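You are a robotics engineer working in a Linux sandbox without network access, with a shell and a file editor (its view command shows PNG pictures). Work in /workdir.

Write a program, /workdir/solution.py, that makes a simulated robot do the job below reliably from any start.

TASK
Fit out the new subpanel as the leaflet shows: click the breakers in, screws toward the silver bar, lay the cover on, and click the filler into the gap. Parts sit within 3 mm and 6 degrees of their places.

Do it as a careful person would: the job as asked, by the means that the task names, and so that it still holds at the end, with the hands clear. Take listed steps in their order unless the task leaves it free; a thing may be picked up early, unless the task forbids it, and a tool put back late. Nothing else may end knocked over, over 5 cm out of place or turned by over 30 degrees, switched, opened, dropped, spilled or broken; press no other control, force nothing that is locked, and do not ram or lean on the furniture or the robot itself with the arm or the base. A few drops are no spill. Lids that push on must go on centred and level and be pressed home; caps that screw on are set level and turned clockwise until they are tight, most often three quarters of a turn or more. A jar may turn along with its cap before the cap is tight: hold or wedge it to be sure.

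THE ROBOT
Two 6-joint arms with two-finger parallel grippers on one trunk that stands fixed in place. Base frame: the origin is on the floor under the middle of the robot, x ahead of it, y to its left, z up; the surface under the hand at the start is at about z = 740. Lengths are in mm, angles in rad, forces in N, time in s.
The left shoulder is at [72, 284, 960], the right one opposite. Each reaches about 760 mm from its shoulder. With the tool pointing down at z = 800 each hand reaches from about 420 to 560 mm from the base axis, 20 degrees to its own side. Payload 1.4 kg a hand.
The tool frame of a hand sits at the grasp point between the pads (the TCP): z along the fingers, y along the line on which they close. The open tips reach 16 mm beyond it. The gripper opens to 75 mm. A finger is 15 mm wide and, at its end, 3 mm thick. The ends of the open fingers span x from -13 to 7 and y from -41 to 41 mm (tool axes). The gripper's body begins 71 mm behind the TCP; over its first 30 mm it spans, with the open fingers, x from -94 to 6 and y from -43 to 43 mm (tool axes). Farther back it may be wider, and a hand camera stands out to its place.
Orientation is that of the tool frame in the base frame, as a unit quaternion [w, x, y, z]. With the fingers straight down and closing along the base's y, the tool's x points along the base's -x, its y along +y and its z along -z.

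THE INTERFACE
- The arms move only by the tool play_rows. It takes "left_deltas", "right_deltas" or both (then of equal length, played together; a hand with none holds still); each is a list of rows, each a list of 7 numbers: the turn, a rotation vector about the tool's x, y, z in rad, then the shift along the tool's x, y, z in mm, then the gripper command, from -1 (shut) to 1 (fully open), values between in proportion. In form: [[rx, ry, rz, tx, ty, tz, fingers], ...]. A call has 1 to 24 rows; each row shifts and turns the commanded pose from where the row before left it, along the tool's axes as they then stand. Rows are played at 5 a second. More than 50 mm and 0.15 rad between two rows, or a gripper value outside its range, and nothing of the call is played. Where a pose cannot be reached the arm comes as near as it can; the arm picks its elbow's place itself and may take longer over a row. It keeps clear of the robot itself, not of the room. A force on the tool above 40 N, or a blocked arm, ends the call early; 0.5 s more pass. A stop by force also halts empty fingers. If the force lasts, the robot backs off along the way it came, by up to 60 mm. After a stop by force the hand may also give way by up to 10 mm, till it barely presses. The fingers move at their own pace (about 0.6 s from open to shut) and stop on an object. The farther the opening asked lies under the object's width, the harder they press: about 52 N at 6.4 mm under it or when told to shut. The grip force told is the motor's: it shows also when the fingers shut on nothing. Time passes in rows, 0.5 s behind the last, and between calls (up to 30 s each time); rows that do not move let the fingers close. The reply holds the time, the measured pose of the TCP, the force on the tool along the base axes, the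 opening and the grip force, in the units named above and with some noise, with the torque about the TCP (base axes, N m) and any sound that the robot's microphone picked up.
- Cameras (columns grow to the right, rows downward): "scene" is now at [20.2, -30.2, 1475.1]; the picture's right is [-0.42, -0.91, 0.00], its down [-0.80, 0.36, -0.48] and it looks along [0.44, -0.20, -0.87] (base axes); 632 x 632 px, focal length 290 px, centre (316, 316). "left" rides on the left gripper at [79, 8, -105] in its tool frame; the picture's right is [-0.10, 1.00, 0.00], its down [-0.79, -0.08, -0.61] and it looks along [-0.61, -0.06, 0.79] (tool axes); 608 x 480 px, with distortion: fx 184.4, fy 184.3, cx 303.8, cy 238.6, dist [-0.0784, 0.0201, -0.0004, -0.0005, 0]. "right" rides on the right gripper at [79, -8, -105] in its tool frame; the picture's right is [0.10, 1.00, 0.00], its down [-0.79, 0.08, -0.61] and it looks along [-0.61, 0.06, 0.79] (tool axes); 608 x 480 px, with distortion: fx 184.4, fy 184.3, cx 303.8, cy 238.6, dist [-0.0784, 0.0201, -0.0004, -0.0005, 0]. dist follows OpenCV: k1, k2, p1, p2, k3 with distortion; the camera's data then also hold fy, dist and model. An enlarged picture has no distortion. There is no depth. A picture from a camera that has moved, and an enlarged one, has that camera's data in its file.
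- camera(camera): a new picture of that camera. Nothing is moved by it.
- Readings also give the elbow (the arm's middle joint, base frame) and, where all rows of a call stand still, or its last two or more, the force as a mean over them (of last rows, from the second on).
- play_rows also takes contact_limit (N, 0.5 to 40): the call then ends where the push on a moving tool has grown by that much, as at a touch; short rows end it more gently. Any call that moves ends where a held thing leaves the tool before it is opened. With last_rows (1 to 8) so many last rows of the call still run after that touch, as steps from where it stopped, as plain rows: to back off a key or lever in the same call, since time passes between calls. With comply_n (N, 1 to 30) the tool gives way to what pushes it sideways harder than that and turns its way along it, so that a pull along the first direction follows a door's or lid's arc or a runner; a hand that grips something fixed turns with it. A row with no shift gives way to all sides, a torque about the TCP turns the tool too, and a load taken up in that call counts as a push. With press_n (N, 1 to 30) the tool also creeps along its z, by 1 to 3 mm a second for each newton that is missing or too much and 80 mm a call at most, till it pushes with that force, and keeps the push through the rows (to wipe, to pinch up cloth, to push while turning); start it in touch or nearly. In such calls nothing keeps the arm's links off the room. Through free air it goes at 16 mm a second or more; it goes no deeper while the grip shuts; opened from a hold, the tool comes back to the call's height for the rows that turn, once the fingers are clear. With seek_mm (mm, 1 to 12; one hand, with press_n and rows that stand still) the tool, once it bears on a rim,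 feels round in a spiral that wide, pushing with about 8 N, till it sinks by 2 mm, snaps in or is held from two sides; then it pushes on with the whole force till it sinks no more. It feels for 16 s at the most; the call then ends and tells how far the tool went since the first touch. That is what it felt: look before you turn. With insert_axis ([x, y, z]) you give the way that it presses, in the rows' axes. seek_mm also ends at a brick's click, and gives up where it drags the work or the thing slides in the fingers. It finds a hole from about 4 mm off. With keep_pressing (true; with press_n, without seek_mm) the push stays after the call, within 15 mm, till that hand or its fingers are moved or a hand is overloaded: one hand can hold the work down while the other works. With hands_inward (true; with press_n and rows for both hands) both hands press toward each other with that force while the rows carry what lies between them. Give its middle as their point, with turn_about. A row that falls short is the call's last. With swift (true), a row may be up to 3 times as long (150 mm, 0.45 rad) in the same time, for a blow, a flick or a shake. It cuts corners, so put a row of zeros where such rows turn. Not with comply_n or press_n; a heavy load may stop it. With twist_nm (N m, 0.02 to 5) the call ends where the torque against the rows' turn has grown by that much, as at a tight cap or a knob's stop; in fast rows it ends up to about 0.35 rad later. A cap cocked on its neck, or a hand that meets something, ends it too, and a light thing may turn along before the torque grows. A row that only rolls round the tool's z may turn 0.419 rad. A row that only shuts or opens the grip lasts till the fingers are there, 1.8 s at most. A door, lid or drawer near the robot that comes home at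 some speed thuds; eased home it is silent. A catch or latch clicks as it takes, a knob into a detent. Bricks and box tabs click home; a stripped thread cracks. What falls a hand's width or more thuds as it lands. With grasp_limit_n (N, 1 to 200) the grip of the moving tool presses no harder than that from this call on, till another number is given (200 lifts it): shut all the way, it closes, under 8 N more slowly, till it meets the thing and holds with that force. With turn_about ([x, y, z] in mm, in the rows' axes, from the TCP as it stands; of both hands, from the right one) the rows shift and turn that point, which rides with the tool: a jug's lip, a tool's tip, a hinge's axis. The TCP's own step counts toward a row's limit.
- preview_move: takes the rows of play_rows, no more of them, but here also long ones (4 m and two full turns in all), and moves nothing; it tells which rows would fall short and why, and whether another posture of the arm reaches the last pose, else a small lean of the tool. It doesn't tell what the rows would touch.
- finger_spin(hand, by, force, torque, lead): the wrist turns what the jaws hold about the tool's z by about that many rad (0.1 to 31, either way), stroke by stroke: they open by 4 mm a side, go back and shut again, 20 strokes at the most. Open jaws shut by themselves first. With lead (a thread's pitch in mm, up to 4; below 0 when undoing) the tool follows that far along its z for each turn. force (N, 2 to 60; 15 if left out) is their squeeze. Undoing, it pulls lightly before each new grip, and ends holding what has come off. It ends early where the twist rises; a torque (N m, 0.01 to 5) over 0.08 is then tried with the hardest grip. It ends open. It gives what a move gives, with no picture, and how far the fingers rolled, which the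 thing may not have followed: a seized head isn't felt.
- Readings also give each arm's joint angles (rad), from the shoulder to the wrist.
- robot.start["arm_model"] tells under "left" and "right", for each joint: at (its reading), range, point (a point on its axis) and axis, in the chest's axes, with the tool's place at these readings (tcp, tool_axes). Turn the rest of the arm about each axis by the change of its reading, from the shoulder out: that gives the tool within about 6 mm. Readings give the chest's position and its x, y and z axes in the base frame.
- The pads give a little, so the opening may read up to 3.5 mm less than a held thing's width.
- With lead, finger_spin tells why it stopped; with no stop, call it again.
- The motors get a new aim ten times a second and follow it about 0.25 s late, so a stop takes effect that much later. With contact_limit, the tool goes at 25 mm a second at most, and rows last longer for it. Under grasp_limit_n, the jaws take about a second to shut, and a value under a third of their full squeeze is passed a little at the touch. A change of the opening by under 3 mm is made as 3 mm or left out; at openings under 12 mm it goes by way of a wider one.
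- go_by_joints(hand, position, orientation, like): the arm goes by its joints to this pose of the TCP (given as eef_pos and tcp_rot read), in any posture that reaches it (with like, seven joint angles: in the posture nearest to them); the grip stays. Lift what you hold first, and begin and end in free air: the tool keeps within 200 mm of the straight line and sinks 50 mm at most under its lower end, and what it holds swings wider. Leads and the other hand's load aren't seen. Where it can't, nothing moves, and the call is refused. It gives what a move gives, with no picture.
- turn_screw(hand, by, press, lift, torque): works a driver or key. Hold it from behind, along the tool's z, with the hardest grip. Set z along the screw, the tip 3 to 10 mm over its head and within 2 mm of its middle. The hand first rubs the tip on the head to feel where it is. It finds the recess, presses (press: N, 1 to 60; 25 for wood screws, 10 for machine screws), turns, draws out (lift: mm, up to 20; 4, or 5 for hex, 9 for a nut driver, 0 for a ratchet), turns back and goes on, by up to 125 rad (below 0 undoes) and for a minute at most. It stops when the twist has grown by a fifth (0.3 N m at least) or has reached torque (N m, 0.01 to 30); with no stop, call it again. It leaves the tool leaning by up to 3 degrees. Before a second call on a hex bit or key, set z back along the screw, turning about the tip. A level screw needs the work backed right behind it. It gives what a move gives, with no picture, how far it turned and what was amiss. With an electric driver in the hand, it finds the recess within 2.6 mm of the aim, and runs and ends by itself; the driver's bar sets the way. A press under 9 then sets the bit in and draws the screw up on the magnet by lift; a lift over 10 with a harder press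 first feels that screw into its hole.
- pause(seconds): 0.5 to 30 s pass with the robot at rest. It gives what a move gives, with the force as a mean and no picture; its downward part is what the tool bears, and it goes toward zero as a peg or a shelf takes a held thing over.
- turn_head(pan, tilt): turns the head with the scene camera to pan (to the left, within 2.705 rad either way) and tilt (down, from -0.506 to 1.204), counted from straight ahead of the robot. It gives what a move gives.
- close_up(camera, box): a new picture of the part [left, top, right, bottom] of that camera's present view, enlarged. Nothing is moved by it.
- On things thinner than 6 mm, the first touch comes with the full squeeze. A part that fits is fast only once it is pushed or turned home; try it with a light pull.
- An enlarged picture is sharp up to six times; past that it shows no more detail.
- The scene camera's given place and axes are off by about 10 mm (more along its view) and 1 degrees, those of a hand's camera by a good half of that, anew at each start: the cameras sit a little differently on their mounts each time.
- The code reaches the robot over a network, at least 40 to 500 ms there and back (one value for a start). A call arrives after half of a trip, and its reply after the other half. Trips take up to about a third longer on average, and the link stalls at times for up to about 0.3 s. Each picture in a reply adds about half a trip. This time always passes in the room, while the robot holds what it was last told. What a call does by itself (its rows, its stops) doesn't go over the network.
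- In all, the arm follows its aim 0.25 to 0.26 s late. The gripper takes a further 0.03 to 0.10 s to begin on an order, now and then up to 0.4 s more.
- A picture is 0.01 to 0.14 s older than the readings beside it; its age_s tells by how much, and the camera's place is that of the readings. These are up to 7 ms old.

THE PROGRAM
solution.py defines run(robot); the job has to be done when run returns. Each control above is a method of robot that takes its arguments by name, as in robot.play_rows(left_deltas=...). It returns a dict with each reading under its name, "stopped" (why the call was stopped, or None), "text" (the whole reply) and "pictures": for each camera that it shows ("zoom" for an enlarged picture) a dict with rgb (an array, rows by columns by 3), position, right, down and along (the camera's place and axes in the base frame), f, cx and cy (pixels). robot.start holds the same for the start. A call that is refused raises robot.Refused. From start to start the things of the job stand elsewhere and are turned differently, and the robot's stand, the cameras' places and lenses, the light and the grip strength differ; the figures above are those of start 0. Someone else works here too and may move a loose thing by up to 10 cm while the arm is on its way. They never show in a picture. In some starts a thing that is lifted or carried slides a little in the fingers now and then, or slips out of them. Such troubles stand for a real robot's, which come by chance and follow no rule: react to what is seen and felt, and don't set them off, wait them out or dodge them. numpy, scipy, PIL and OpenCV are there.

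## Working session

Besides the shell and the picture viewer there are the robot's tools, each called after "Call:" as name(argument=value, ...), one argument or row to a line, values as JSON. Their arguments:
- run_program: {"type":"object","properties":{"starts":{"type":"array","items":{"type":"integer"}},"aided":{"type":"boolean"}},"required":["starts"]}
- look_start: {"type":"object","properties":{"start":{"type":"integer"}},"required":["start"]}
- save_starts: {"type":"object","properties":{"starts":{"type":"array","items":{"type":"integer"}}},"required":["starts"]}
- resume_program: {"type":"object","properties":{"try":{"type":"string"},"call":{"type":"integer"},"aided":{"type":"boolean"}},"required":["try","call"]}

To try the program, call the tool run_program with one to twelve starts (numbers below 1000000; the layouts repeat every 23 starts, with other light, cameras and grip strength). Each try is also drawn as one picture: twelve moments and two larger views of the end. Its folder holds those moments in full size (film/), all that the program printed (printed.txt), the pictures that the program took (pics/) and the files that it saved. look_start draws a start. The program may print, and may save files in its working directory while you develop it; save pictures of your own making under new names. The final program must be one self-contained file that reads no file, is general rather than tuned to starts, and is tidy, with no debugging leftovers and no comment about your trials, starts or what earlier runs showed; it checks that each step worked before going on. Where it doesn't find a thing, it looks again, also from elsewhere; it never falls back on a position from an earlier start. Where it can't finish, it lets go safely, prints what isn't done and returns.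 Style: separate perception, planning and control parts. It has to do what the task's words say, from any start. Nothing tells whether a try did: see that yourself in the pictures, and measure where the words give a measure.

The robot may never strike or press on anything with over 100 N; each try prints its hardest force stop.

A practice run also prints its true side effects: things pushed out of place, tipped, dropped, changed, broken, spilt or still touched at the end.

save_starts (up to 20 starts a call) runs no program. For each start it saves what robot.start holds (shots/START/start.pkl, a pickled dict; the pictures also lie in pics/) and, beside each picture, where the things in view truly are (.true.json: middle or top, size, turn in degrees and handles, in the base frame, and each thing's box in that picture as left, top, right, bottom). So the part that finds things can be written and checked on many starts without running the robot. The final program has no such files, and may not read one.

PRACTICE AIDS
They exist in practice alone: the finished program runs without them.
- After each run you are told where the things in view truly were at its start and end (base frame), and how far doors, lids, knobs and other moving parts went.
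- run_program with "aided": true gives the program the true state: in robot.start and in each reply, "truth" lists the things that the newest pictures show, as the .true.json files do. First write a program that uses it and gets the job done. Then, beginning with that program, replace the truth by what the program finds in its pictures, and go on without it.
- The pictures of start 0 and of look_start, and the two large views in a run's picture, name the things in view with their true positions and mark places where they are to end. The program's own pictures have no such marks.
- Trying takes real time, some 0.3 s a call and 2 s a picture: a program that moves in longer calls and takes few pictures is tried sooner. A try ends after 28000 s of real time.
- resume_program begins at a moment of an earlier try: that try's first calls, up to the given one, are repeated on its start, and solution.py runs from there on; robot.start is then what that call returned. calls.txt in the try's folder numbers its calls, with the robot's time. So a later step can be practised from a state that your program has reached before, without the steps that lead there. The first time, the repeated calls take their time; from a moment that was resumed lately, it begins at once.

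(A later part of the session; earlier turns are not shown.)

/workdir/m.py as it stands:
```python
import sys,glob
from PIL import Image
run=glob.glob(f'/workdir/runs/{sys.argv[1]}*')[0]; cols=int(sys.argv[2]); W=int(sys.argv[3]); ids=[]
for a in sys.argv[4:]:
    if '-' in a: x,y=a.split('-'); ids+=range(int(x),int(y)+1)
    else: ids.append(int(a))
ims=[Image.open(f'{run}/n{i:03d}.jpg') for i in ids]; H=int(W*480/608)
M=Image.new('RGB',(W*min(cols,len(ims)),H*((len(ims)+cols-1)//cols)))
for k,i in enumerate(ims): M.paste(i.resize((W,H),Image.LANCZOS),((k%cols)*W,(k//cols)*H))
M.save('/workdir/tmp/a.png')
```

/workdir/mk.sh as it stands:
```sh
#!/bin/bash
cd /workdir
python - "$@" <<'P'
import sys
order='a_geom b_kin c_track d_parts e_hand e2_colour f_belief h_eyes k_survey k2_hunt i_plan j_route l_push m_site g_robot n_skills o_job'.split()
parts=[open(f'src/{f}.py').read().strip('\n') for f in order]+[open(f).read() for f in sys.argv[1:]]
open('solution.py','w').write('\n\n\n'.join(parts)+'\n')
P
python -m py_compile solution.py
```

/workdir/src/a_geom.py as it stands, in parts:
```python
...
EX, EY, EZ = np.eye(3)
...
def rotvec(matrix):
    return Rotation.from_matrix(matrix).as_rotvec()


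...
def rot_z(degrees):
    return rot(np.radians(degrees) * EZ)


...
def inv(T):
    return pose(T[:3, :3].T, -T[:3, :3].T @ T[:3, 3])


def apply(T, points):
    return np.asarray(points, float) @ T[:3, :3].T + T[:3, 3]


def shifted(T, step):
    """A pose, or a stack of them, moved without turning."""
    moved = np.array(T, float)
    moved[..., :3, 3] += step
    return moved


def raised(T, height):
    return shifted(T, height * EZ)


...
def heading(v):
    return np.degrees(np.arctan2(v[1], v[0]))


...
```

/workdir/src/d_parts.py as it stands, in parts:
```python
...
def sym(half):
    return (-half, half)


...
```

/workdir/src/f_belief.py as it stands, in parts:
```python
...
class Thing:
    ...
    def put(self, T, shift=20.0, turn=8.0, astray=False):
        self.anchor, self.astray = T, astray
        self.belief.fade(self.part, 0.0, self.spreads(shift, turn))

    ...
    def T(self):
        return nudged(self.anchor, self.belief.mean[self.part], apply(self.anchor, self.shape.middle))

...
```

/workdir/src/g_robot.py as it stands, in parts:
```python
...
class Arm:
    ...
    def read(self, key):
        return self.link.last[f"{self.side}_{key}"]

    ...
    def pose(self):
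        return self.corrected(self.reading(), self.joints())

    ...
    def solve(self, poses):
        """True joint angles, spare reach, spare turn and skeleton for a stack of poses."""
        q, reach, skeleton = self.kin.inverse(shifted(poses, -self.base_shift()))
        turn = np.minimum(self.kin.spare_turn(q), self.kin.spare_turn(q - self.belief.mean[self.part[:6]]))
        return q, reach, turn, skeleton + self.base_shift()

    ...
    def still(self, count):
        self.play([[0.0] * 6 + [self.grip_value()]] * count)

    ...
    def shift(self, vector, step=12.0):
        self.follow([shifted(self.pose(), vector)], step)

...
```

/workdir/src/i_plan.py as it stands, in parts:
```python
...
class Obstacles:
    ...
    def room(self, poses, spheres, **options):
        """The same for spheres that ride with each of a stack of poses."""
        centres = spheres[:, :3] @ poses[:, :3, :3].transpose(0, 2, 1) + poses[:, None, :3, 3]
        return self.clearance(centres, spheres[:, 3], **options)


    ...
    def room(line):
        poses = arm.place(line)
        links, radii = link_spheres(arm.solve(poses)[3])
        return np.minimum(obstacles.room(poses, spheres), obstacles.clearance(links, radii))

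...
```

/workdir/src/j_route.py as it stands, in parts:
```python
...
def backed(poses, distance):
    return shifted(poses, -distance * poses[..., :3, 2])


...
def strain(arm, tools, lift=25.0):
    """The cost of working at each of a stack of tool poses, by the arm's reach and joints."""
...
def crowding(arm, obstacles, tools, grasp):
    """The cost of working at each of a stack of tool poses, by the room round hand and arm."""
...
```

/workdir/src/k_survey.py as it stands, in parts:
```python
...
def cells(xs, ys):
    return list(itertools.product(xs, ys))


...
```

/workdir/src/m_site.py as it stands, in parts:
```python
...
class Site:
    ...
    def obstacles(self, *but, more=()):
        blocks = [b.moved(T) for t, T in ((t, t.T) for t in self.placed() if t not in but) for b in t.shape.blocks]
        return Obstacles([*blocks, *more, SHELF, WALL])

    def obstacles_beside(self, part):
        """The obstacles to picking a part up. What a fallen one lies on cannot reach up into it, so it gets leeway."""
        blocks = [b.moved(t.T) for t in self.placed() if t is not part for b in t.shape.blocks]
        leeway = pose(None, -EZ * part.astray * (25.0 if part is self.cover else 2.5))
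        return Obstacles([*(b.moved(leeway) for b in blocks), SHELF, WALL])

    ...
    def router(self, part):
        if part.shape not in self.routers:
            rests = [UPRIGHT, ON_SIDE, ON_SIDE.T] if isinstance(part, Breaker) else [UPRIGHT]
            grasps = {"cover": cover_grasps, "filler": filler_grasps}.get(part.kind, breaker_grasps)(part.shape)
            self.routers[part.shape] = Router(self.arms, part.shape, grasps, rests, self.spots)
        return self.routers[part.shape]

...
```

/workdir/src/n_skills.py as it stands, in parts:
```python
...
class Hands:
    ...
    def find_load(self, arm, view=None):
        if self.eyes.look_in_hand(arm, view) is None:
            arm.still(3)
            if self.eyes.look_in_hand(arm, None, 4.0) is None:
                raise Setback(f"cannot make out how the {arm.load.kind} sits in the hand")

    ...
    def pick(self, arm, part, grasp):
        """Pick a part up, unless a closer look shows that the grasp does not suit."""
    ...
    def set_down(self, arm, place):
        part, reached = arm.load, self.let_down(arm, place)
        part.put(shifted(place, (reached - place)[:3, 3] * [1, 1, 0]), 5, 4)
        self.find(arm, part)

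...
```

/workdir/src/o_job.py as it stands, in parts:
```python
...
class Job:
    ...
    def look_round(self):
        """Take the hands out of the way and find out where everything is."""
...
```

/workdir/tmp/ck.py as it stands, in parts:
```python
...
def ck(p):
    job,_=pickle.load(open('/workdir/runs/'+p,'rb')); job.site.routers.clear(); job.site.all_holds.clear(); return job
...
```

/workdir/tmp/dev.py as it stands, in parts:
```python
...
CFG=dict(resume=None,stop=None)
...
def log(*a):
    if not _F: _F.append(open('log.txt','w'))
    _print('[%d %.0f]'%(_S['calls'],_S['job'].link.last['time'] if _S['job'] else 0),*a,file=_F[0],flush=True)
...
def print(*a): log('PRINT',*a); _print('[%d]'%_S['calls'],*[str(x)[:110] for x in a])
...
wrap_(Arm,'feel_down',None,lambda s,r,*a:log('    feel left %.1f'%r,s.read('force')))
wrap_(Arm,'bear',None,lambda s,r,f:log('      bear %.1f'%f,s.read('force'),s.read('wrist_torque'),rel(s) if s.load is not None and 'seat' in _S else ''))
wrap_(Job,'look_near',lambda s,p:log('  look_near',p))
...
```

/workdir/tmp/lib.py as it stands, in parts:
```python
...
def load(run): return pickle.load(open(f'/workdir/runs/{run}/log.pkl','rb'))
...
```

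View /workdir/runs/054_start29/film.png

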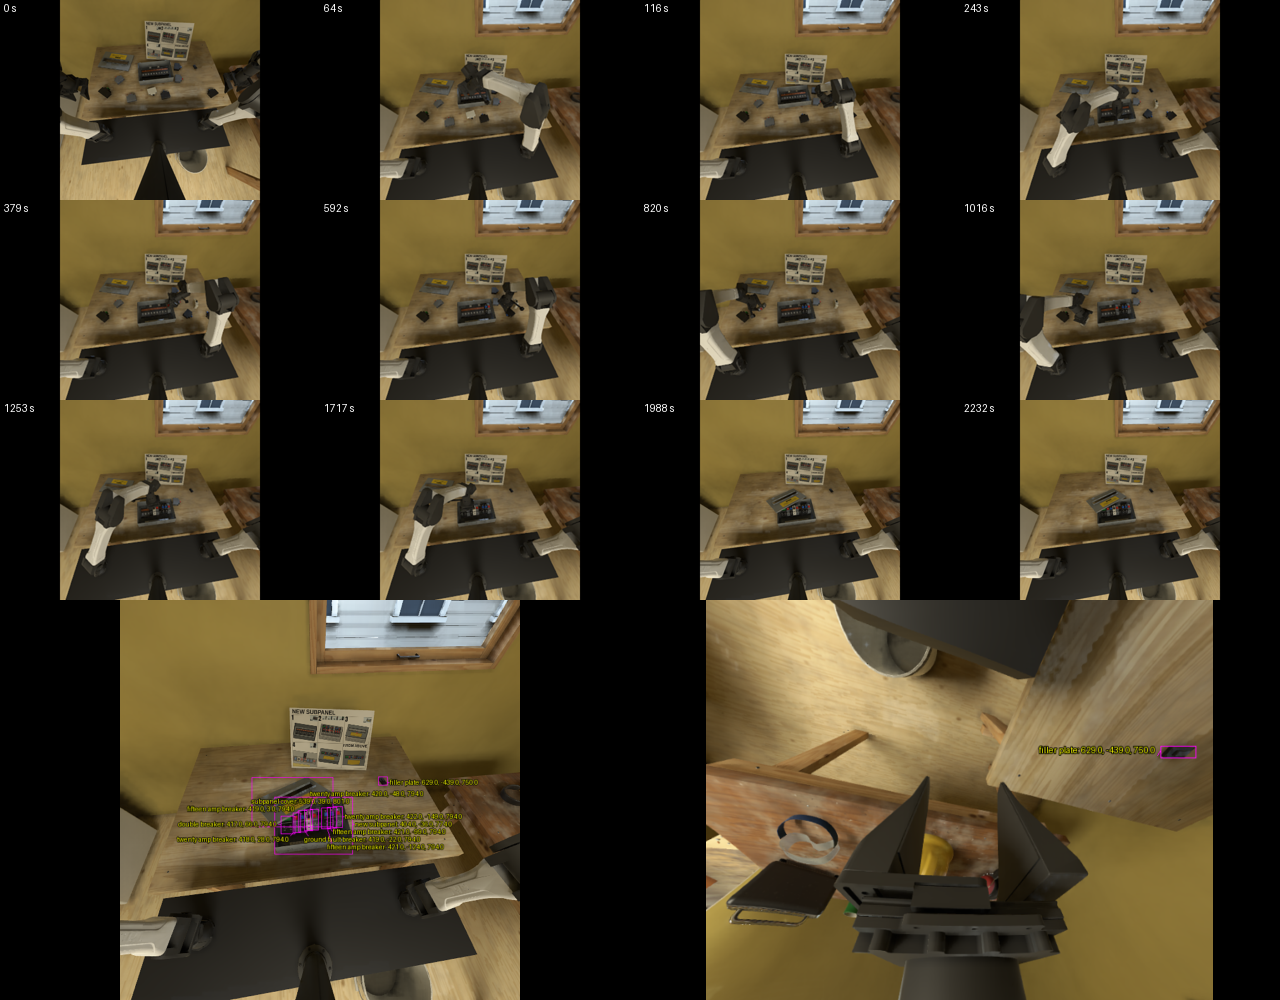

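```bash
cd /workdir && cat src/j_route.py; ls runs/054_start29/ck_*; cat tmp/ck.py
```

```text
# ======================================================================================
# Planning: grasps, and routes of a part from grasp to grasp by way of the table
# ======================================================================================

BACK_OFF = 35.0


class Grasp:
    """The tool's pose in a part's frame, closing across a block of it."""

    def __init__(self, block, axis, approach, flip, anchor, retreat, others, spare=16.0, margin=1.2):
        closing = np.eye(3)[axis] * (-1 if flip else 1)
        R = np.column_stack([np.cross(closing, approach), closing, approach])
        self.T, self.width = pose(R, anchor - R @ PAD), 2 * block.half[axis]
        self.opening, self.narrowest = min(self.width + spare, OPEN), self.width - 4.5
        spheres = np.concatenate([hand_spheres(self.width), hand_spheres(self.opening)])
        for _ in range(6):
            room = min((b.depth(apply(self.T, spheres[:, :3])) - spheres[:, 3]).min() for b in others)
            self.T = shifted(self.T, retreat * max(margin - room, 0))
        lines = [[m] if k == axis else np.arange(m - h + 0.5, m + h, 1.0)
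                 for k, (m, h) in enumerate(zip(block.middle, block.half))]
        points = np.stack(np.meshgrid(*lines), -1).reshape(-1, 3)
        x, _, z = apply(inv(self.T), points).T
        covered = points[(z < TIP - 1) & (x < 8) & (x > finger_back(z))]
        self.area = np.count_nonzero((z < TIP - 1) & (z > -12) & (x < 8) & (x > finger_back(z)))
        self.footprint = (covered.min(0) + covered.max(0)) / 2 if len(covered) else anchor
        self.penalty, self.sight = 0.0, SIGHT_LINE

    def guarded(self, opening):
        """The spheres that must stay free: the hand's, and its camera's line of sight."""
        return np.concatenate([guarded(opening), self.sight])


def leaning_grasps(block, axis, leans, height, others, spare=16.0, depth=0.0):
    """Grasps across a block from above, leaning about the line on which the fingers close."""
    sideways = np.eye(3)[1 - axis]
    grasps = []
    for flip, lean in itertools.product((False, True), np.radians(sorted({*leans, *np.negative(leans)}))):
        anchor = np.r_[block.middle[:2], height] + sideways * np.sin(lean) * depth
        grasps.append(Grasp(block, axis, -np.sin(lean) * sideways - np.cos(lean) * EZ, flip, anchor, EZ, others, spare))
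    return grasps


def grasps_round(block, axis, others, inset):
    """Grasps across a block from all sides, at its corners and between them."""
    across = np.delete(np.eye(3), axis, 0)
    grasps = []
    for corner in itertools.product((-1, 0, 1), repeat=2):
        outward = np.array(corner) @ across
        for angle, flip in itertools.product(np.radians(range(0, 360, 18)), (False, True)):
            approach = np.array([np.cos(angle), np.sin(angle)]) @ across
            if approach @ unit(outward) < -0.65:
                anchor = block.middle + outward * np.maximum(block.half - inset, 0)
                grasps.append(Grasp(block, axis, approach, flip, anchor, -approach, others, 13.0))
                grasps[-1].penalty = 0.3
    return grasps


def firm(grasps, least, ample):
    for grasp in grasps:
        grasp.penalty += 0.35 * max(0, ample - grasp.area) / (ample - least)
    return [g for g in grasps if g.area >= least]


def breaker_grasps(shape):
    body, nose, toggle = shape.blocks
    grasps = leaning_grasps(nose, 1, (0, 12, 24, 35), 56, [body, toggle])
    for grasp in grasps:
        grasp.T = shifted(grasp.T, -grasp.footprint[0] * EX)
    grasps += leaning_grasps(nose, 1, (45, 52, 58, 66, 78, 90), 56, [body, toggle], depth=nose.half[0] - 15.5)
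    for flip, side, end, lean in itertools.product((False, True), (1, -1), (1, -1), (0, 20, 35, 48)):
        approach = rot_z(side * end * lean) @ (-side * EX)
        anchor = np.array([side * (body.half[0] - 13), end * 27, 26])
        grasps.append(Grasp(body, 2, approach, flip, anchor, end * EY, [nose, toggle], margin=3.0))
        grasps[-1].penalty = 0.2
    return firm(grasps, 95, 130)


def odd_breaker_grasps(shape):
    body, nose, toggle = shape.blocks
    return firm(grasps_round(body, 0, [toggle], 10) + grasps_round(body, 2, [nose, toggle], 9)[::3], 110, 200)


def cover_grasps(shape):
    corners = np.concatenate([b.corners() for b in shape.blocks[4:]])
    collar = Block(*np.stack([corners.min(0), corners.max(0)], 1))
    grasps = leaning_grasps(collar, 1, (0, 12, 24, 33), collar.low[2] + 4, shape.blocks[:4])
    for grasp in grasps:
        grasp.sight = SIGHT_LINE[:4]
    return firm(grasps, 90, 130)


def filler_grasps(shape):
    plug, flange, handle = shape.blocks
    grasps = [g for axis in (0, 1) for g in leaning_grasps(handle, axis, (0, 12, 24, 35, 45, 52), 15, [flange], 14 - 4 * (1 - axis))]
    return firm(grasps, 45, 80)


def odd_filler_grasps(shape):
    plug, flange, handle = shape.blocks
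    both = Block(*np.stack([flange.low * [1, 1, 0], flange.high], 1))
    lengthwise = grasps_round(both, 1, [handle], 6)
    for grasp in lengthwise:
        grasp.narrowest = 2 * plug.half[1] - 4.5
        grasp.penalty += 0.2
    by_handle = leaning_grasps(handle, 1, (65, 78, 90), 17, [flange], 10)
    return firm(by_handle + grasps_round(plug, 0, [handle], 6) + lengthwise, 40, 90)


def shortfall(value, least, ample):
    """A cost that grows as a margin shrinks, and has no bound under the least one."""
    return np.where(value < least, np.inf, np.maximum(ample - value, 0) ** 2 / (ample - least) ** 2)


def brink(points, spots):
    """The cost of working near the near edge or the ends of the area that some spots cover."""
    inset = np.minimum((points - spots.min(0)).min(1), spots[:, 1].max() - points[:, 1])
    return 0.5 * np.clip(1 - inset / 90, 0, 1)


def backed(poses, distance):
    return shifted(poses, -distance * poses[..., :3, 2])


def guarded(opening):
    """The hand's spheres, with more to spare round its body than round its fingertips."""
    spheres = hand_spheres(opening)
    spheres[:, 3] += np.clip(-spheres[:, 2] / 25, 0, 4)
    return spheres


def strain(arm, tools, lift=25.0):
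    """The cost of working at each of a stack of tool poses, by the arm's reach and joints."""
    cost = np.zeros(len(tools))
    for poses in (tools, backed(tools, BACK_OFF), raised(tools, lift)):
        alive = np.isfinite(cost)
        if alive.any():
            _, reach, turn, _ = arm.solve(poses[alive])
            cost[alive] = np.maximum(cost[alive], 0.6 * shortfall(reach, 4, 30) + 0.6 * shortfall(turn, 0.05, 0.25))
    return cost


def crowding(arm, obstacles, tools, grasp):
    """The cost of working at each of a stack of tool poses, by the room round hand and arm."""
    wide, shut = grasp.guarded(grasp.opening), grasp.guarded(grasp.width)
    room = np.min([obstacles.room(backed(tools, d), wide) for d in (0, BACK_OFF / 2, BACK_OFF)]
                  + [obstacles.room(raised(tools, h), shut) + 0.5 for h in (0, 12, 30)], 0)
    links = obstacles.clearance(*link_spheres(arm.solve(tools)[3]))
    return 0.8 * shortfall(np.minimum(room, links), 2, 9)


def workable(arm, obstacles, tool, opening):
    """Whether the hand can work at a pose at all, now that things are known more closely than when planned."""
    _, reach, turn, _ = arm.solve(tool[None])
    return reach[0] > 0 and turn[0] > 0 and obstacles.room(tool[None], hand_spheres(opening))[0] > 0


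class Holds:
    """The ways in which either arm may hold a part."""

    def __init__(self, arms, grasps):
        self.holds = [(arm, grasp) for arm in arms for grasp in grasps]

    def holding(self, arm):
        """The costs of the holds for a route that starts with an arm's present one."""
        return np.array([0 if hold == (arm, arm.grasp) else np.inf for hold in self.holds])

    def costs_at(self, T, obstacles, lift=25.0, among=None):
        """The cost of each hold with the part at one pose."""
        costs = np.full(len(self.holds), np.inf)
        for k in range(len(costs)) if among is None else np.flatnonzero(np.isfinite(among)):
            arm, grasp = self.holds[k]
            tool = (T @ grasp.T)[None]
            if tool[0, 2, 2] < -0.2:
                cost = strain(arm, tool, lift)[0] + grasp.penalty
                if np.isfinite(cost):
                    costs[k] = cost + crowding(arm, obstacles, tool, grasp)[0]
        return costs


class Router(Holds):
    """Finds the cheapest series of picks and set-downs that brings a part to a goal."""

    def __init__(self, arms, shape, grasps, rests, spots):
        super().__init__(arms, grasps)
        self.shape, self.body, self.grasps = shape, filled(shape), grasps
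        turned = np.array([pose(rot_z(yaw)) for yaw in range(0, 360, 20)])
        level = Obstacles([Block(sym(1), sym(1), sym(1))])
        self.places, self.strain = [], []
        for rest in (resting(shape, R) for R in rests):
            places = np.concatenate([shifted(turned @ rest, [x, y, 0]) for x, y in spots])
            costs = np.full((len(places), len(self.holds)), np.inf, np.float32)
            for k, (arm, grasp) in enumerate(self.holds):
                room = level.room((rest @ grasp.T)[None], grasp.guarded(grasp.opening))[0]
                near = np.linalg.norm(places[:, :2, 3] - arm.kin.base[:2], axis=1) < 640
                if room >= 2:
                    costs[near, k] = strain(arm, places[near] @ grasp.T) + grasp.penalty + 0.8 * shortfall(room, 2, 9)
            useful = np.isfinite(costs).any(1)
            self.places.append(places[useful])
            self.strain.append(costs[useful])
        self.places = np.concatenate(self.places)
        self.strain = np.concatenate(self.strain) + brink((self.places @ np.r_[shape.middle, 1])[:, :2], spots)[:, None]

    def route(self, start, goal, obstacles, fewest=0):
        """From the costs of the holds at start and goal: the total cost and the (hold, place) steps."""
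        free = obstacles.room(self.places, np.array([[*self.shape.middle, 0]]), cap=200, table=False)
        radius = np.sort(np.ptp(self.shape.corners, axis=0))[1] / 2
        rows = np.flatnonzero(free > radius + 12)
        costs = self.strain[rows] + (0.3 * np.maximum(radius + 90 - free[rows], 0) / 80)[:, None]
        checked = set()
        for _ in range(400):
            to_go, choices = [goal], []
            for _ in range(4):
                leave = costs + to_go[-1]
                via = costs + (leave.min(1) + 1.0)[:, None]
                choices.append((via.argmin(0), leave.argmin(1)))
                to_go.append(via.min(0))
            totals = start + np.array(to_go)
            totals[:fewest] = np.inf
            depth, hold = np.unravel_index(totals.argmin(), totals.shape)
            if not np.isfinite(totals.min()):
                break
            steps = []
            for place_for, hold_for in choices[:depth][::-1]:
                steps.append((hold, place_for[hold]))
                hold = hold_for[place_for[hold]]
            unchecked = [row for _, row in steps if row not in checked]
            if not unchecked:
                return totals.min(), [(k, self.places[rows[row]]) for k, row in steps] + [(hold, None)]
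            for row in unchecked:
                checked.add(row)
                T = self.places[rows[row]]
                fits = obstacles.room(T[None], self.body, table=False)[0] > 15
                costs[row] = np.maximum(costs[row], self.costs_at(T, obstacles, among=costs[row])) if fits else np.inf
        return np.inf, []
runs/054_start29/ck_choose_order.pkl
runs/054_start29/ck_clear_hands.pkl
runs/054_start29/ck_fit_breaker1.5.pkl
runs/054_start29/ck_fit_breaker10.pkl
runs/054_start29/ck_fit_breaker3.pkl
runs/054_start29/ck_fit_breaker4.pkl
runs/054_start29/ck_fit_breaker5.pkl
runs/054_start29/ck_fit_breaker6.pkl
runs/054_start29/ck_fit_breaker8.pkl
runs/054_start29/ck_fit_breaker9.pkl
runs/054_start29/ck_lay_cover.pkl
runs/054_start29/ck_make_panel_handy.pkl
runs/054_start29/ck_prepare.pkl
import types,sys,pickle
exec(open('/workdir/tmp/lib.py').read())
m=types.ModuleType('sol'); m.__dict__.update(globals()); sys.modules['sol']=m
def ck(p):
    job,_=pickle.load(open('/workdir/runs/'+p,'rb')); job.site.routers.clear(); job.site.all_holds.clear(); return job
Site.top_grip=0.5
```

```bash
cd /workdir && cat src/l_push.py src/e_hand.py; python m.py 054_start29 2 600 190 191
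```

```text
# ======================================================================================
# Planning: sliding a thing over the table with the shut fingers
# ======================================================================================

POSTURES = np.array([rot_z(swing) @ rot_y(elevation - 90) @ DOWN @ rot_z(roll)
                     for swing in (-22, 0, 22) for elevation in (20, 25, 31, 38, 46, 56, 70, 85)
                     for roll in (-90, -65, -35, 0, 35, 65, 90)])


class Face:
    """A place where a fingertip may bear on a thing: a side to push it by, or its top or a top edge to drag it by."""

    def __init__(self, point, normal, top, tip, drags=False):
        self.point, self.normal, self.top, self.tip, self.drags = point, normal, top, tip, drags
        self.on_top = normal[2] > 0.9
        self.standoff = 5 * EZ + 2 * normal * [1, 1, 0] if drags else 5 * normal
        angles = range(0, 360, 20) if self.on_top else (0, -20, 20, -40, 40) if drags else (0, -15, 15)
        self.directions = [rot_z(angle) @ (EX if self.on_top else -normal) for angle in angles]


def faces_of(thing, blocks, bite, light):
    faces, T, radius = [], thing.T, np.linalg.norm((thing.corners - thing.middle)[:, :2], axis=1).max()
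    free = lambda point, room: thing.shape.depth(apply(inv(T), point)) > room
    spread = lambda span: np.linspace(-span, span, 1 + 2 * int(np.ceil(np.sqrt(span) / 2))) if span > 0 else [0.0]
    for block in (b.moved(T) for b in blocks):
        up = int(np.abs(block.axes[2]).argmax())
        top, level = block.middle[2] + block.half[up], sorted({0, 1, 2} - {up})
        draggable = light and block.half[level].min() > 5
        for k, sign in itertools.product(level, (1, -1)):
            normal, along = sign * block.axes[:, k], 3 - k - up
            length = np.ptp(thing.corners @ normal)
            for s in spread(block.half[along] - 5):
                point = block.middle + normal * block.half[k] + block.axes[:, along] * s
                tip = TABLE + 3 if top - TABLE > 0.375 * length + 12 else max(TABLE + 3, top - bite)
                if free(np.r_[(point + 5 * normal)[:2], tip + 3], 2):
                    faces.append(Face(point, normal, top, tip))
                open_edge = all(free(np.r_[(point + d * normal)[:2], top + h], 3) for d, h in ((-2, 4), (10, -3)))
                if draggable and open_edge and top - TABLE < length:
                    faces.append(Face(point, normal, top, top - 3, True))
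        if draggable and top - TABLE < radius:
            for s in itertools.product(*(spread(h - 22) for h in block.half[level])):
                point = np.r_[(block.middle + block.axes[:, level] @ s)[:2], top]
                if free(point + 6 * EZ, 5.5):
                    faces.append(Face(point, EZ, np.inf, top, True))
    return faces


def sliding(thing, face, force, length, steps=8):
    """The motions of a thing, one step after the other, under a force that keeps its direction in the thing."""
    size = np.ptp(thing.shape.corners @ thing.T[:3, :3].T, axis=0)
    lever = (face.point - thing.middle) * [1, 1, 0]
    turn = np.cross(lever, force) / (0.4 * np.hypot(*size[:2])) ** 2 * (0.2 if face.drags else 1)
    scale = min(length / np.linalg.norm(force + np.cross(turn, lever)), 0.4 / (abs(turn[2]) + 1e-9)) / steps
    step = nudged(np.eye(4), np.r_[force, turn] * scale, thing.middle)
    return np.array(list(itertools.accumulate([step] * steps, np.matmul)))


def touching(arm, face):
    """Tool poses, one for each posture, that touch a face, and the cost of doing so away from the fingertips."""
    R = rot_z(heading(face.point - arm.kin.base)) @ POSTURES
    fingers = hand_spheres(0)[:2 * len(FINGER)]
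    centres, radii = fingers[:, :3] @ R.transpose(0, 2, 1), fingers[:, 3]
    height = face.tip - (centres[..., 2] - radii)[:, fingers[:, 2] > 5].min(1)
    below = centres[..., 2] + height[:, None] - 0.5 * radii < face.top
    ahead = np.where(below, radii - centres @ face.normal, -np.inf)
    first = ahead.argmax(1)
    contact = centres[np.arange(len(R)), first] - radii[first, None] * face.normal
    tools = np.tile(np.eye(4), (len(R), 1, 1))
    tools[:, :3, :3], tools[:, :2, 3], tools[:, 2, 3] = R, face.point[:2] - contact[:, :2], height
    if face.on_top:
        return tools, np.maximum(np.linalg.norm(R @ PAD - contact, axis=1) - 6, 0) / 7.5
    if face.drags:
        return tools, 0.5 * shortfall(R[:, :, 2] @ face.normal, 0.5, 0.8)
    overhang = np.maximum((R @ PAD - contact) @ face.normal, 0)
    return tools, np.where(overhang < 1.5 * (face.top - face.tip), overhang / 60, np.inf)


def stroke_for(arm, face, way, own, others):
    """The cost and poses of the best posture for a push along a way: above the start, at it, and onward."""
    tools, cost = touching(arm, face)
    offsets = [face.standoff + h * EZ for h in (45, 22, 10, 0)] + [p - face.point for p in way]
    for offset in (offsets[0], offsets[3], offsets[-1]):
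        _, reach, turn, _ = arm.solve(shifted(tools, offset))
        cost = cost + 0.3 * shortfall(reach, 2, 25) + 0.3 * shortfall(turn, 0.05, 0.25)
    spheres = np.concatenate([guarded(0), SIGHT_LINE])
    for k in np.argsort(cost)[:min(40, np.isfinite(cost).sum())]:
        poses = np.array([shifted(tools[k], offset) for offset in offsets])
        room = min(own.room(poses[:4], spheres).min(), others.room(poses, spheres, table=False).min() - 3)
        if room > 1.5 and others.clearance(*link_spheres(arm.solve(poses)[3])).min() > 10:
            return cost[k], [poses[0], *poses[3:]]
    return np.inf, None


def plan_push(arms, thing, faces, others, wish, length, top_grip):
    """The stroke that lowers wish(poses) the most: arm, face, tool poses and the thing's new pose, or None."""
    T, body = thing.T, filled(thing.shape)
    own = Obstacles([b.moved(T) for b in thing.shape.blocks])
    least_room = min(8, others.room(T[None], body, table=False)[0] - 0.5)
    pushes = [(face, sliding(thing, face, force, length * (1 + face.drags))) for face in faces for force in face.directions
              if min(np.linalg.norm((face.point - arm.kin.base)[:2]) for arm in arms) < 770]
    gains = [(wish(T[None]) - wish(motions @ T)) * (top_grip if face.on_top else 1) for face, motions in pushes]
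    best, plan = 0.5, None
    for k in np.argsort([-g.max() for g in gains]):
        face, motions = pushes[k]
        if gains[k].max() <= best:
            break
        free = np.cumprod(others.room(motions @ T, body, table=False) > least_room)
        last = int((gains[k] * free).argmax())
        gain = gains[k][last] * free[last]
        for arm in arms if gain > best else ():
            cost, tools = stroke_for(arm, face, [apply(M, face.point) for M in motions[:last + 1]], own, others)
            if gain / (1 + 0.5 * cost) > best:
                best, plan = gain / (1 + 0.5 * cost), (arm, face, tools, motions[last] @ T)
    return plan
# ======================================================================================
# The hand and the arm as spheres, for clearance
# ======================================================================================

OPEN = 75.0
TIP = 15.0
PAD = np.array([3.0, 0.0, TIP - 5])


def finger_back(z):
    """Where a finger's slanted edge lies along the tool's x."""
    return np.interp(z, (-52, -35, -2, 8, 14), (-92, -52, -18, -7, -3))


def finger_spheres():
    """x, y beyond the pad, z and radius of the spheres that fill one finger."""
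    spheres = []
    for z in (13.5, 10.5, 7, 3, -2, -8, -15, -23, -32, -42, -52):
        radius = np.interp(z, (-52, -32, -15, 13.5), (13, 8, 4.5, 1.5))
        back = finger_back(z)
        count = int(np.ceil((8 - back - 2 * radius) / (1.6 * radius + 1))) + 1
        spheres += [(x, radius, z, radius) for x in np.linspace(back + radius, 8 - radius, count)]
    return np.array(spheres)


FINGER = finger_spheres()
HAND_BODY = np.array([(x, y, -78, 13) for x in (-83, -57, -31, -5) for y in (-32, 0, 32)]
                     + [(-44, 0, -105, 33), (-80, 0, -100, 17), (-44, 0, -135, 35), (-44, 0, -178, 58)]
                     + [(x, 0, -112, 10) for x in (0, 20, 40, 60)] + [(86, 0, -111, 25)], float)
SIGHT_LINE = np.linspace([64, 0, -80, 9], [19, 0, -13, 3], 8)


def hand_spheres(opening):
    finger = FINGER + [0, opening / 2, 0, 0]
    return np.concatenate([finger, finger * [1, -1, 1, 1], HAND_BODY])


def link_spheres(skeleton):
    """Spheres along upper arm and forearm, and in the motor that juts out from the wrist, for a stack of skeletons."""
    shoulder, elbow, wrist = (skeleton[:, k, None] for k in range(3))
    t = np.linspace(0, 1, 5)[:, None]
    centres = [shoulder + t[2:-1] * (elbow - shoulder), elbow + t * (wrist - elbow), skeleton[:, 3:]]
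    return np.concatenate(centres, 1), np.array([55, 55, 62, 52, 48, 48, 52, 42, 42], float)


def hand_solids(opening):
    """Convex solids that hold the fingers and their rail, as planes in the tool frame."""
    finger = np.array([[0, -1, 0, 0.5], [1, 0, 0, 9], [0, 0, 1, 15], [0, 0, -1, 75],
                       [-0.62, 0, 0.78, 12.5], [0, 0.92, 0.39, 9]])
    finger[:, 3] += finger[:, 1] * opening / 2
    rail = Block((-100, 10), sym(max(45, opening / 2 + 30)), (-90, -58)).planes()
    return np.array([finger, finger * [1, -1, 1, 1], rail])
```

View /workdir/tmp/a.png

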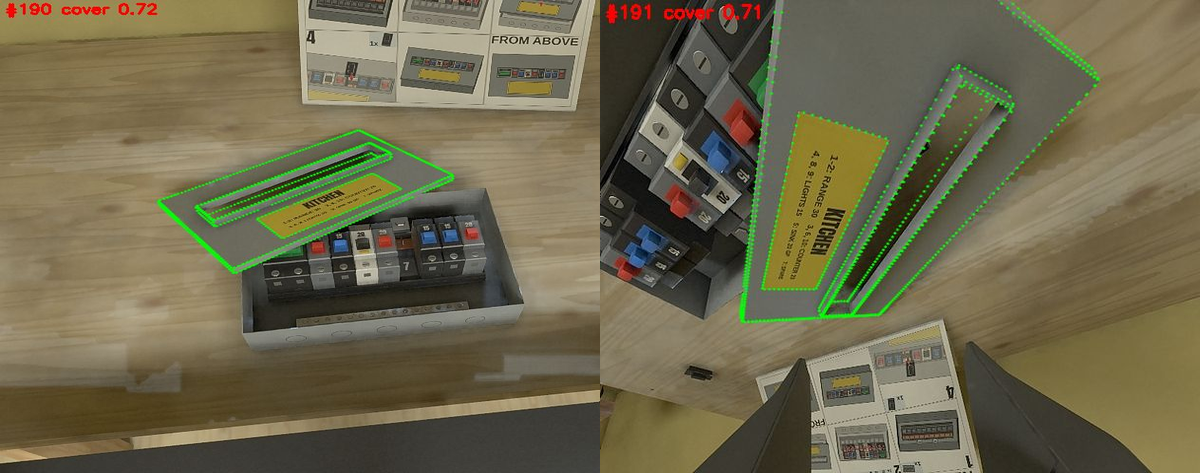

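```bash
cd /workdir && cat > tmp/c29.py <<'E'
exec(open('tmp/ck.py').read())
job=ck('054_start29/ck_clear_hands.pkl'); s=job.site
d=pickle.load(open('runs/054_start29/h182.pkl','rb')); T=d['found'][0][1]
print(T, s.cover.anchor is None); s.cover.put(T,astray=True)
print('bases',[a.kin.base for a in job.arms])
print('corners',apply(T,[[x,y,0] for x in sym(157) for y in sym(105)]))
r=s.router(s.cover); ob=s.obstacles_beside(s.cover)
for arm,g in r.holds:
    tool=(T@g.T)[None]
    out=[]
    for P in (tool,backed(tool,35),raised(tool,25)):
        _,re,tu,_=arm.solve(P); out+= [round(float(re[0])),round(float(tu[0]),2)]
    print(arm.side,g.T[:3,2].round(2),g.T[:3,1].round(0),g.area,tool[0,:3,3].round(),tool[0,:3,2].round(2),out,crowding(arm,ob,tool,g))
E
python tmp/c29.py
```

```text
[[  0.5    0.81   0.31 545.32]
 [ -0.86   0.51   0.06  34.51]
 [ -0.12  -0.3    0.95 787.13]
 [  0.     0.     0.     1.  ]] True
bases [array([ 60.1, 300. , 919.1]), array([  60.1, -300. ,  919.1])]
corners [[ 381.8   115.1   836.52]
 [ 550.86  222.85  774.01]
 [ 539.78 -153.82  800.25]
 [ 708.85  -46.08  737.75]]
left [ 0.54  0.   -0.84] [0. 1. 0.] 108 [565.  46. 809.] [ 0.01 -0.51 -0.86] [-3, 0.2, -4, 0.18, -8, 0.2] [0.]
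left [ 0.41  0.   -0.91] [0. 1. 0.] 108 [565.  45. 809.] [-0.08 -0.4  -0.91] [-37, 0.12, -42, 0.06, -42, 0.08] [0.]
left [ 0.21  0.   -0.98] [0. 1. 0.] 119 [566.  43. 808.] [-0.2  -0.23 -0.95] [-80, -0.03, -89, -0.09, -84, -0.07] [0.]
left [-0. -0. -1.] [0. 1. 0.] 150 [567.  41. 807.] [-0.31 -0.06 -0.95] [-120, -0.17, -133, -0.23, -123, -0.21] [0.]
left [-0.21 -0.   -0.98] [0. 1. 0.] 149 [568.  40. 806.] [-0.41  0.12 -0.9 ] [-156, -0.31, -174, -0.35, -158, -0.35] [0.]
left [-0.41 -0.   -0.91] [0. 1. 0.] 184 [569.  38. 806.] [-0.49  0.3  -0.82] [-188, -0.44, -210, -0.48, -189, -0.48] [0.]
left [-0.54 -0.   -0.84] [0. 1. 0.] 262 [569.  37. 805.] [-0.54  0.42 -0.73] [-209, -0.54, -233, -0.57, -209, -0.57] [0.]
left [ 0.54  0.   -0.84] [-0. -1. -0.] 261 [561.  51. 807.] [ 0.01 -0.51 -0.86] [70, -0.46, 69, -0.42, 67, -0.46] [0.]
left [ 0.41  0.   -0.91] [-0. -1. -0.] 183 [562.  50. 807.] [-0.08 -0.4  -0.91] [39, -0.43, 33, -0.4, 35, -0.43] [0.]
left [ 0.21  0.   -0.98] [-0. -1. -0.] 149 [563.  48. 808.] [-0.2  -0.23 -0.95] [-5, -0.4, -15, -0.38, -9, -0.4] [0.]
left [-0. -0. -1.] [-0. -1. -0.] 140 [564.  46. 807.] [-0.31 -0.06 -0.95] [-47, -0.4, -63, -0.39, -51, -0.4] [0.]
left [-0.21 -0.   -0.98] [-0. -1. -0.] 118 [566.  45. 808.] [-0.41  0.12 -0.9 ] [-89, -0.42, -109, -0.42, -93, -0.42] [0.]
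left [-0.41 -0.   -0.91] [-0. -1. -0.] 109 [567.  43. 808.] [-0.49  0.3  -0.82] [-128, -0.51, -152, -0.55, -132, -0.55] [0.]
left [-0.54 -0.   -0.84] [-0. -1. -0.] 106 [568.  41. 808.] [-0.54  0.42 -0.73] [-156, -0.62, -182, -0.65, -158, -0.65] [0.]
right [ 0.54  0.   -0.84] [0. 1. 0.] 108 [565.  46. 809.] [ 0.01 -0.51 -0.86] [-166, -0.31, -181, -0.36, -169, -0.35] [0.]
right [ 0.41  0.   -0.91] [0. 1. 0.] 108 [565.  45. 809.] [-0.08 -0.4  -0.91] [-164, -0.29, -179, -0.34, -167, -0.33] [0.]
right [ 0.21  0.   -0.98] [0. 1. 0.] 119 [566.  43. 808.] [-0.2  -0.23 -0.95] [-162, -0.28, -177, -0.33, -165, -0.32] [0.]
right [-0. -0. -1.] [0. 1. 0.] 150 [567.  41. 807.] [-0.31 -0.06 -0.95] [-160, -0.28, -175, -0.32, -163, -0.31] [0.]
right [-0.21 -0.   -0.98] [0. 1. 0.] 149 [568.  40. 806.] [-0.41  0.12 -0.9 ] [-160, -0.28, -174, -0.33, -162, -0.32] [0.]
right [-0.41 -0.   -0.91] [0. 1. 0.] 184 [569.  38. 806.] [-0.49  0.3  -0.82] [-159, -0.3, -174, -0.35, -161, -0.34] [0.]
right [-0.54 -0.   -0.84] [0. 1. 0.] 262 [569.  37. 805.] [-0.54  0.42 -0.73] [-160, -0.32, -175, -0.38, -161, -0.36] [0.]
right [ 0.54  0.   -0.84] [-0. -1. -0.] 261 [561.  51. 807.] [ 0.01 -0.51 -0.86] [-165, -0.31, -180, -0.35, -167, -0.34] [0.]
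right [ 0.41  0.   -0.91] [-0. -1. -0.] 183 [562.  50. 807.] [-0.08 -0.4  -0.91] [-164, -0.29, -179, -0.34, -167, -0.33] [0.]
right [ 0.21  0.   -0.98] [-0. -1. -0.] 149 [563.  48. 808.] [-0.2  -0.23 -0.95] [-163, -0.28, -178, -0.32, -166, -0.32] [0.]
right [-0. -0. -1.] [-0. -1. -0.] 140 [564.  46. 807.] [-0.31 -0.06 -0.95] [-162, -0.28, -177, -0.32, -166, -0.31] [0.]
right [-0.21 -0.   -0.98] [-0. -1. -0.] 118 [566.  45. 808.] [-0.41  0.12 -0.9 ] [-163, -0.29, -177, -0.33, -166, -0.32] [0.]
right [-0.41 -0.   -0.91] [-0. -1. -0.] 109 [567.  43. 808.] [-0.49  0.3  -0.82] [-163, -0.31, -178, -0.36, -167, -0.34] [0.]
right [-0.54 -0.   -0.84] [-0. -1. -0.] 106 [568.  41. 808.] [-0.54  0.42 -0.73] [-164, -0.33, -179, -0.39, -167, -0.37] [0.]
```

```bash
cd /workdir && grep -n "STEP" runs/054_start29/log.txt | tail -4; cat tmp/cfg_drop.py; cat > tmp/cfg.py <<'E'
CFG.update(resume='054_start29/ck_clear_hands.pkl')
def _run(job):
    s=job.site; h=job.hands; job.tries=0
    job.look_round()
    r=s.router(s.cover); base=[g for g in r.grasps if abs(g.T[0,2]-.54)<.02 and g.T[1,1]>0][0]
    import copy
    arm=job.arms[0]
    def shifted_grasp(dx):
        g=copy.copy(base); g.T=shifted(base.T,[dx,0,0]); return g
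    def report(tag):
        arm.still(3); h.find_load(arm); D=inv(arm.grasp.T)@inv(arm.hold)
        log('REPORT',tag,'F',arm.read('force'),arm.read('wrist_torque'),'off',D[:3,3],np.degrees(rotvec(D[:3,:3])),'z corners',apply(arm.pose()@arm.hold,[[x,y,0] for x in sym(157) for y in sym(105)])[:,2])
    g=shifted_grasp(-50)
    log('F before',arm.read('force'))
    h.pick(arm,s.cover,g); report('picked -50')
    place=pose(rot_z(20),[480,330,740.])
    best=None
    for yaw in range(-90,90,10):
      for x,y in cells((450,500,550),(300,350)):
        P=pose(rot_z(yaw),[x,y,740.]); c=sum(strain(arm,(P@shifted_grasp(d).T)[None])[0] for d in (-50,-110,0))
        if s.obstacles().room(P[None],r.body,table=False)[0]>15 and (best is None or c<best[0]): best=(c,P)
    log('place',best[0],best[1][:3,3],heading(best[1][:3,0]))
    h.set_down(arm,best[1])
    for dx in (-80,-110):
        h.pick(arm,s.cover,shifted_grasp(dx)); report('picked %d'%dx)
        arm.shift(60*EZ); report('raised %d'%dx)
        arm.shift(80*EY,40); arm.shift(-80*EY,40); report('moved %d'%dx)
        h.set_down(arm,best[1])
Job.run=_run
E
./mk.sh tmp/dev.py tmp/cfg.py
```

```text
518:[975 1570] STEP fit_breaker1.5 real 1279
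566:[1076 1722] STEP secure real 1388
567:[1076 1722] STEP lay_cover real 1388
670:[1283 2220] STEP clear_hands real 1910
# deliberate drops over the panel, once for each seat
_rng=np.random.default_rng(int(time.time()*1000)%100000); _done=set()
_li=Hands.lower_into
def li(self,arm,seat,stages,beyond=0.0):
    key=tuple(seat[:3,3].round())
    if key not in _done and isinstance(arm.load,Breaker) and _rng.random()<.45: _done.add(key)
    if key not in _done:
        _done.add(key); panel=self.site.panel; k=_rng.integers(-1,5)
        if k<2:
            off=np.array([_rng.uniform(-30,30),_rng.uniform(-50,50),_rng.uniform(95,150)]); self.hover(arm,panel.T@shifted(seat,off*[1,1,0]+[0,0,90])@inv(arm.hold),off[2]-90)
        else:
            off=stages[k-2]; _li(self,arm,seat,stages[:k-1])
        log('  DROP',arm.load.kind,off)
        g=min(2*(arm.grasp.width+10)/OPEN-1,1); self.link.call('play_rows',**{arm.side+'_deltas':[[0.0]*6+[g]]*4})
        lost,arm.load,arm.opening=arm.load,None,arm.grasp.opening; lost.lose(arm.pose()[:3,3]); raise Setback('dropped '+lost.kind)
    return _li(self,arm,seat,stages,beyond)
Hands.lower_into=li
_w=Job.attempt
Job.SETBACKS_IN_ALL=18; Job.TRIES_PER_STEP=4
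```

Call:
resume_program(
  try="054_start29",
  call=1283,
  aided=true,
)

```text
start 29: the program ran to its end; ended at 2462 s after 154 calls; force stops 0; side effects: none; picture: runs/055_start29/film.png
truly, at the start (base frame, mm): new subpanel middle [578.0, -34.0, 774.0], turned -88.0 degrees; subpanel cover middle [782.0, 345.0, 750.0], turned 74.0 degrees; double breaker middle [423.0, 402.0, 765.0], turned -14.0 degrees; twenty amp breaker middle [354.0, 190.0, 752.0], turned 37.0 degrees; fifteen amp breaker middle [331.0, -514.0, 752.0], turned 53.0 degrees; ground fault breaker middle [386.0, 9.0, 752.0], turned -140.0 degrees; twenty amp breaker middle [551.0, 308.0, 752.0], turned 69.0 degrees; fifteen amp breaker middle [640.0, -264.0, 752.0], turned -76.0 degrees; fifteen amp breaker middle [353.0, -98.0, 752.0], turned 36.0 degrees; twenty amp breaker middle [501.0, -249.0, 752.0], turned -74.0 degrees; filler plate middle [629.0, -439.0, 750.0], turned -76.0 degrees
truly, at the end (base frame, mm): new subpanel middle [404.0, -36.0, 774.0], turned -89.0 degrees; subpanel cover middle [546.0, 352.0, 750.0], turned -69.0 degrees; double breaker middle [417.0, 66.0, 794.0], turned -89.0 degrees; twenty amp breaker middle [422.0, -149.0, 794.0], turned -89.0 degrees; fifteen amp breaker middle [421.0, -99.0, 794.0], turned -89.0 degrees; ground fault breaker middle [419.0, -22.0, 794.0], turned -88.0 degrees; twenty amp breaker middle [420.0, -48.0, 794.0], turned -88.0 degrees; fifteen amp breaker middle [419.0, 3.0, 794.0], turned -88.0 degrees; fifteen amp breaker middle [421.0, -124.0, 794.0], turned -89.0 degrees; twenty amp breaker middle [418.0, 28.0, 794.0], turned -89.0 degrees; filler plate middle [629.0, -439.0, 750.0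], turned -76.0 degrees
[1437] FINISHED real 1431
```

```bash
cd /workdir && grep -v "look \|path end" runs/055_start29/log.txt | sed 's/  */ /g' | cut -c1-220
```

```text
[1295 2231] look_for_fallen cover [547.1 34.7 799.5]
[1297 2231] hunt #1 36s [547. 35.] T:[539. 39. 801.] t19 | 1.87 [549. 35. 798.] t19 | 1.43 [544. 37. 814.] t16 | 1.40 [526. 21. 819.] t27
[1301 2278] choose True [548.7 35.2 797.5] t19 True
[1301 2278] survey [('lea', [873, -192]), ('pan', [410, -39]), ('cov', [547, 35]), ('fil', [635, -447])]
[1301 2278] F before [-7.4, 2.9, -3.5]
[1301 2278] pick left cover N-33/108 [547. 34.7 799.6]
[1317 2303] opening 0 -> 47.9 [2.2, -0.3, 1.8]
[1319 2305] inhand #13 sc 0.64 least 0.64 merit 0.64 moved [-0.6 1. -0.4] 0.2deg off nominal [-1.2 -0.2 0.1] [-0. -0.1 0.1] 
[1322 2310] inhand #14 sc 0.64 least 0.64 merit 0.64 moved [ 0.1 -0. 0.2] 0.1deg off nominal [-1.1 -0.2 0.2] [0. 0. 0.1] 
[1322 2310] REPORT picked -50 F [-6.3, 1.6, -6.7] [0.17, 0.03, 0.02] off [-1.1 -0.2 0.2] [0. 0. 0.1] z corners [929.7 869. 879.7 818.9]
[1322 2310] place 0.0 [550. 350. 740.] -70.0
[1322 2310] set_down left [550. 350. 750.6] [0. 0. 1.]
[1328 2320] inhand #15 sc 0.62 least 0.62 merit 0.59 moved [ 0.2 0.2 -1.2] 7.1deg off nominal [-0.5 -0.4 -1.1] [ 0.2 -7.1 0.3] 
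[1340 2334] feel left -4.4 [-7.4, -3.1, 7.3]
[1341 2336] bear 1.5 [-8.0, -5.2, 5.9] [0.29, -0.58, 0.25] 
[1342 2339] opening 64 -> 63.7 [0.9, -0.2, -0.1]
[1344 2341] pick left cover N-33/108 [549.4 349.5 750.6]
[1358 2359] opening 0 -> 47.9 [-0.2, 0.8, 2.6]
[1360 2361] inhand #19 sc 0.70 least 0.70 merit 0.70 moved [ 0.1 -0.1 -1. ] 2.0deg off nominal [-0. 0. -1.] [ 0.3 -1.9 -0.3] 
[1362 2363] inhand #20 sc 0.70 least 0.70 merit 0.70 moved [ 0. 0. -0.] 0.0deg off nominal [-0. 0. -1.] [ 0.3 -1.9 -0.3] 
[1362 2363] REPORT picked -80 F [3.4, 1.9, -6.1] [0.21, 0.03, 0.09] off [-0. 0. -1.] [ 0.3 -1.9 -0.3] z corners [759.7 760.6 741.1 742.1]
[1365 2368] inhand #21 sc 0.32 least 0.32 merit 0.30 moved [ 0.2 -0.9 0.1] 5.1deg off nominal [-0. 0. -1.] [ 0.3 -1.9 -0.3] FAILED
[1367 2370] inhand #22 sc 0.38 least 0.38 merit 0.37 moved [ 1.4 -4.5 -1.9] 14.9deg off nominal [ 6.7 0. -4.4] [ -0.2 -16.8 -0.8] 
[1367 2370] REPORT raised -80 F [1.6, 0.8, -5.7] [0.28, -0.08, 0.0] off [ 6.7 0. -4.4] [ -0.2 -16.8 -0.8] z corners [838.5 838.6 738.9 738.9]
[1371 2376] inhand #23 sc 0.58 least 0.58 merit 0.53 moved [-1.7 5.1 1. ] 2.5deg off nominal [ 1.9 -0.3 -2.2] [ -1.1 -18.3 1. ] 
[1371 2376] REPORT moved -80 F [6.7, 2.4, -3.2] [0.12, -0.2, 0.14] off [ 1.9 -0.3 -2.2] [ -1.1 -18.3 1. ] z corners [845.5 845.6 739.6 739.7]
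[1371 2376] set_down left [550. 350. 750.6] [0. 0. 1.]
[1376 2382] inhand #24 sc 0.70 least 0.70 merit 0.67 moved [-0.4 0.9 0.1] 6.7deg off nominal [ 2.2 -0.1 -1.5] [ -0.4 -24.9 0.1] 
[1387 2396] feel left -4.0 [1.7, 2.4, 7.4]
[1388 2397] bear 1.5 [5.6, 5.6, 2.4] [-0.26, 0.28, -0.4] 
[1389 2399] opening 64 -> 64.1 [2.7, 2.0, 3.6]
[1391 2401] pick left cover N-33/108 [551. 348.5 750.6]
[1404 2419] opening 0 -> 47.9 [-5.7, -3.2, 2.5]
[1406 2420] inhand #28 sc 0.71 least 0.71 merit 0.70 moved [ 0.2 -0.4 -0.7] 1.3deg off nominal [ 0.3 -0.1 -0.9] [-0.2 -1.3 -0.1] 
[1408 2423] inhand #29 sc 0.71 least 0.70 merit 0.71 moved [ 0.2 0.1 -0.1] 0.1deg off nominal [ 0.3 -0.3 -0.9] [-0.3 -1.4 -0.2] 
[1408 2423] REPORT picked -110 F [4.5, 1.8, -5.8] [0.25, 0.06, 0.06] off [ 0.3 -0.3 -0.9] [-0.3 -1.4 -0.2] z corners [759.8 759.7 740.9 740.8]
[1411 2428] inhand #30 sc 0.30 least 0.30 merit 0.28 moved [-0.7 1.8 -3.1] 4.4deg off nominal [ 0.3 -0.3 -0.9] [-0.3 -1.4 -0.2] FAILED
[1413 2430] inhand #31 sc 0.59 least 0.59 merit 0.58 moved [ 0.1 -0.1 -0.4] 12.9deg off nominal [ 2.6 -0.4 -1.7] [ -0.2 -14.3 -0.2] 
[1413 2430] REPORT raised -110 F [0.7, 0.0, -5.5] [0.35, 0.04, 0.02] off [ 2.6 -0.4 -1.7] [ -0.2 -14.3 -0.2] z corners [830.5 830.2 740.3 740. ]
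[1417 2436] inhand #32 sc 0.57 least 0.57 merit 0.55 moved [-0.3 0.8 -1.3] 2.3deg off nominal [ 1.7 -0.6 -2.7] [ -1.3 -15.7 1.3] 
[1417 2436] REPORT moved -110 F [0.2, 1.1, -3.9] [0.14, -0.15, 0.12] off [ 1.7 -0.6 -2.7] [ -1.3 -15.7 1.3] z corners [835.3 834.5 739.9 739.1]
[1417 2436] set_down left [550. 350. 750.6] [0. 0. 1.]
[1421 2440] inhand #33 sc 0.71 least 0.71 merit 0.68 moved [-0.3 0. -0. ] 5.6deg off nominal [ 2.6 -0.2 -2.7] [ -0.4 -21.2 0.3] 
[1433 2456] feel left -4.2 [-8.9, -4.8, 7.1]
[1434 2457] bear 1.5 [-4.7, -2.2, 3.9] [-0.11, -0.05, -0.01] 
[1435 2459] opening 64 -> 63.7 [3.1, 3.1, -0.1]
[1437 2461] PRINT FINISHED real 1431
```

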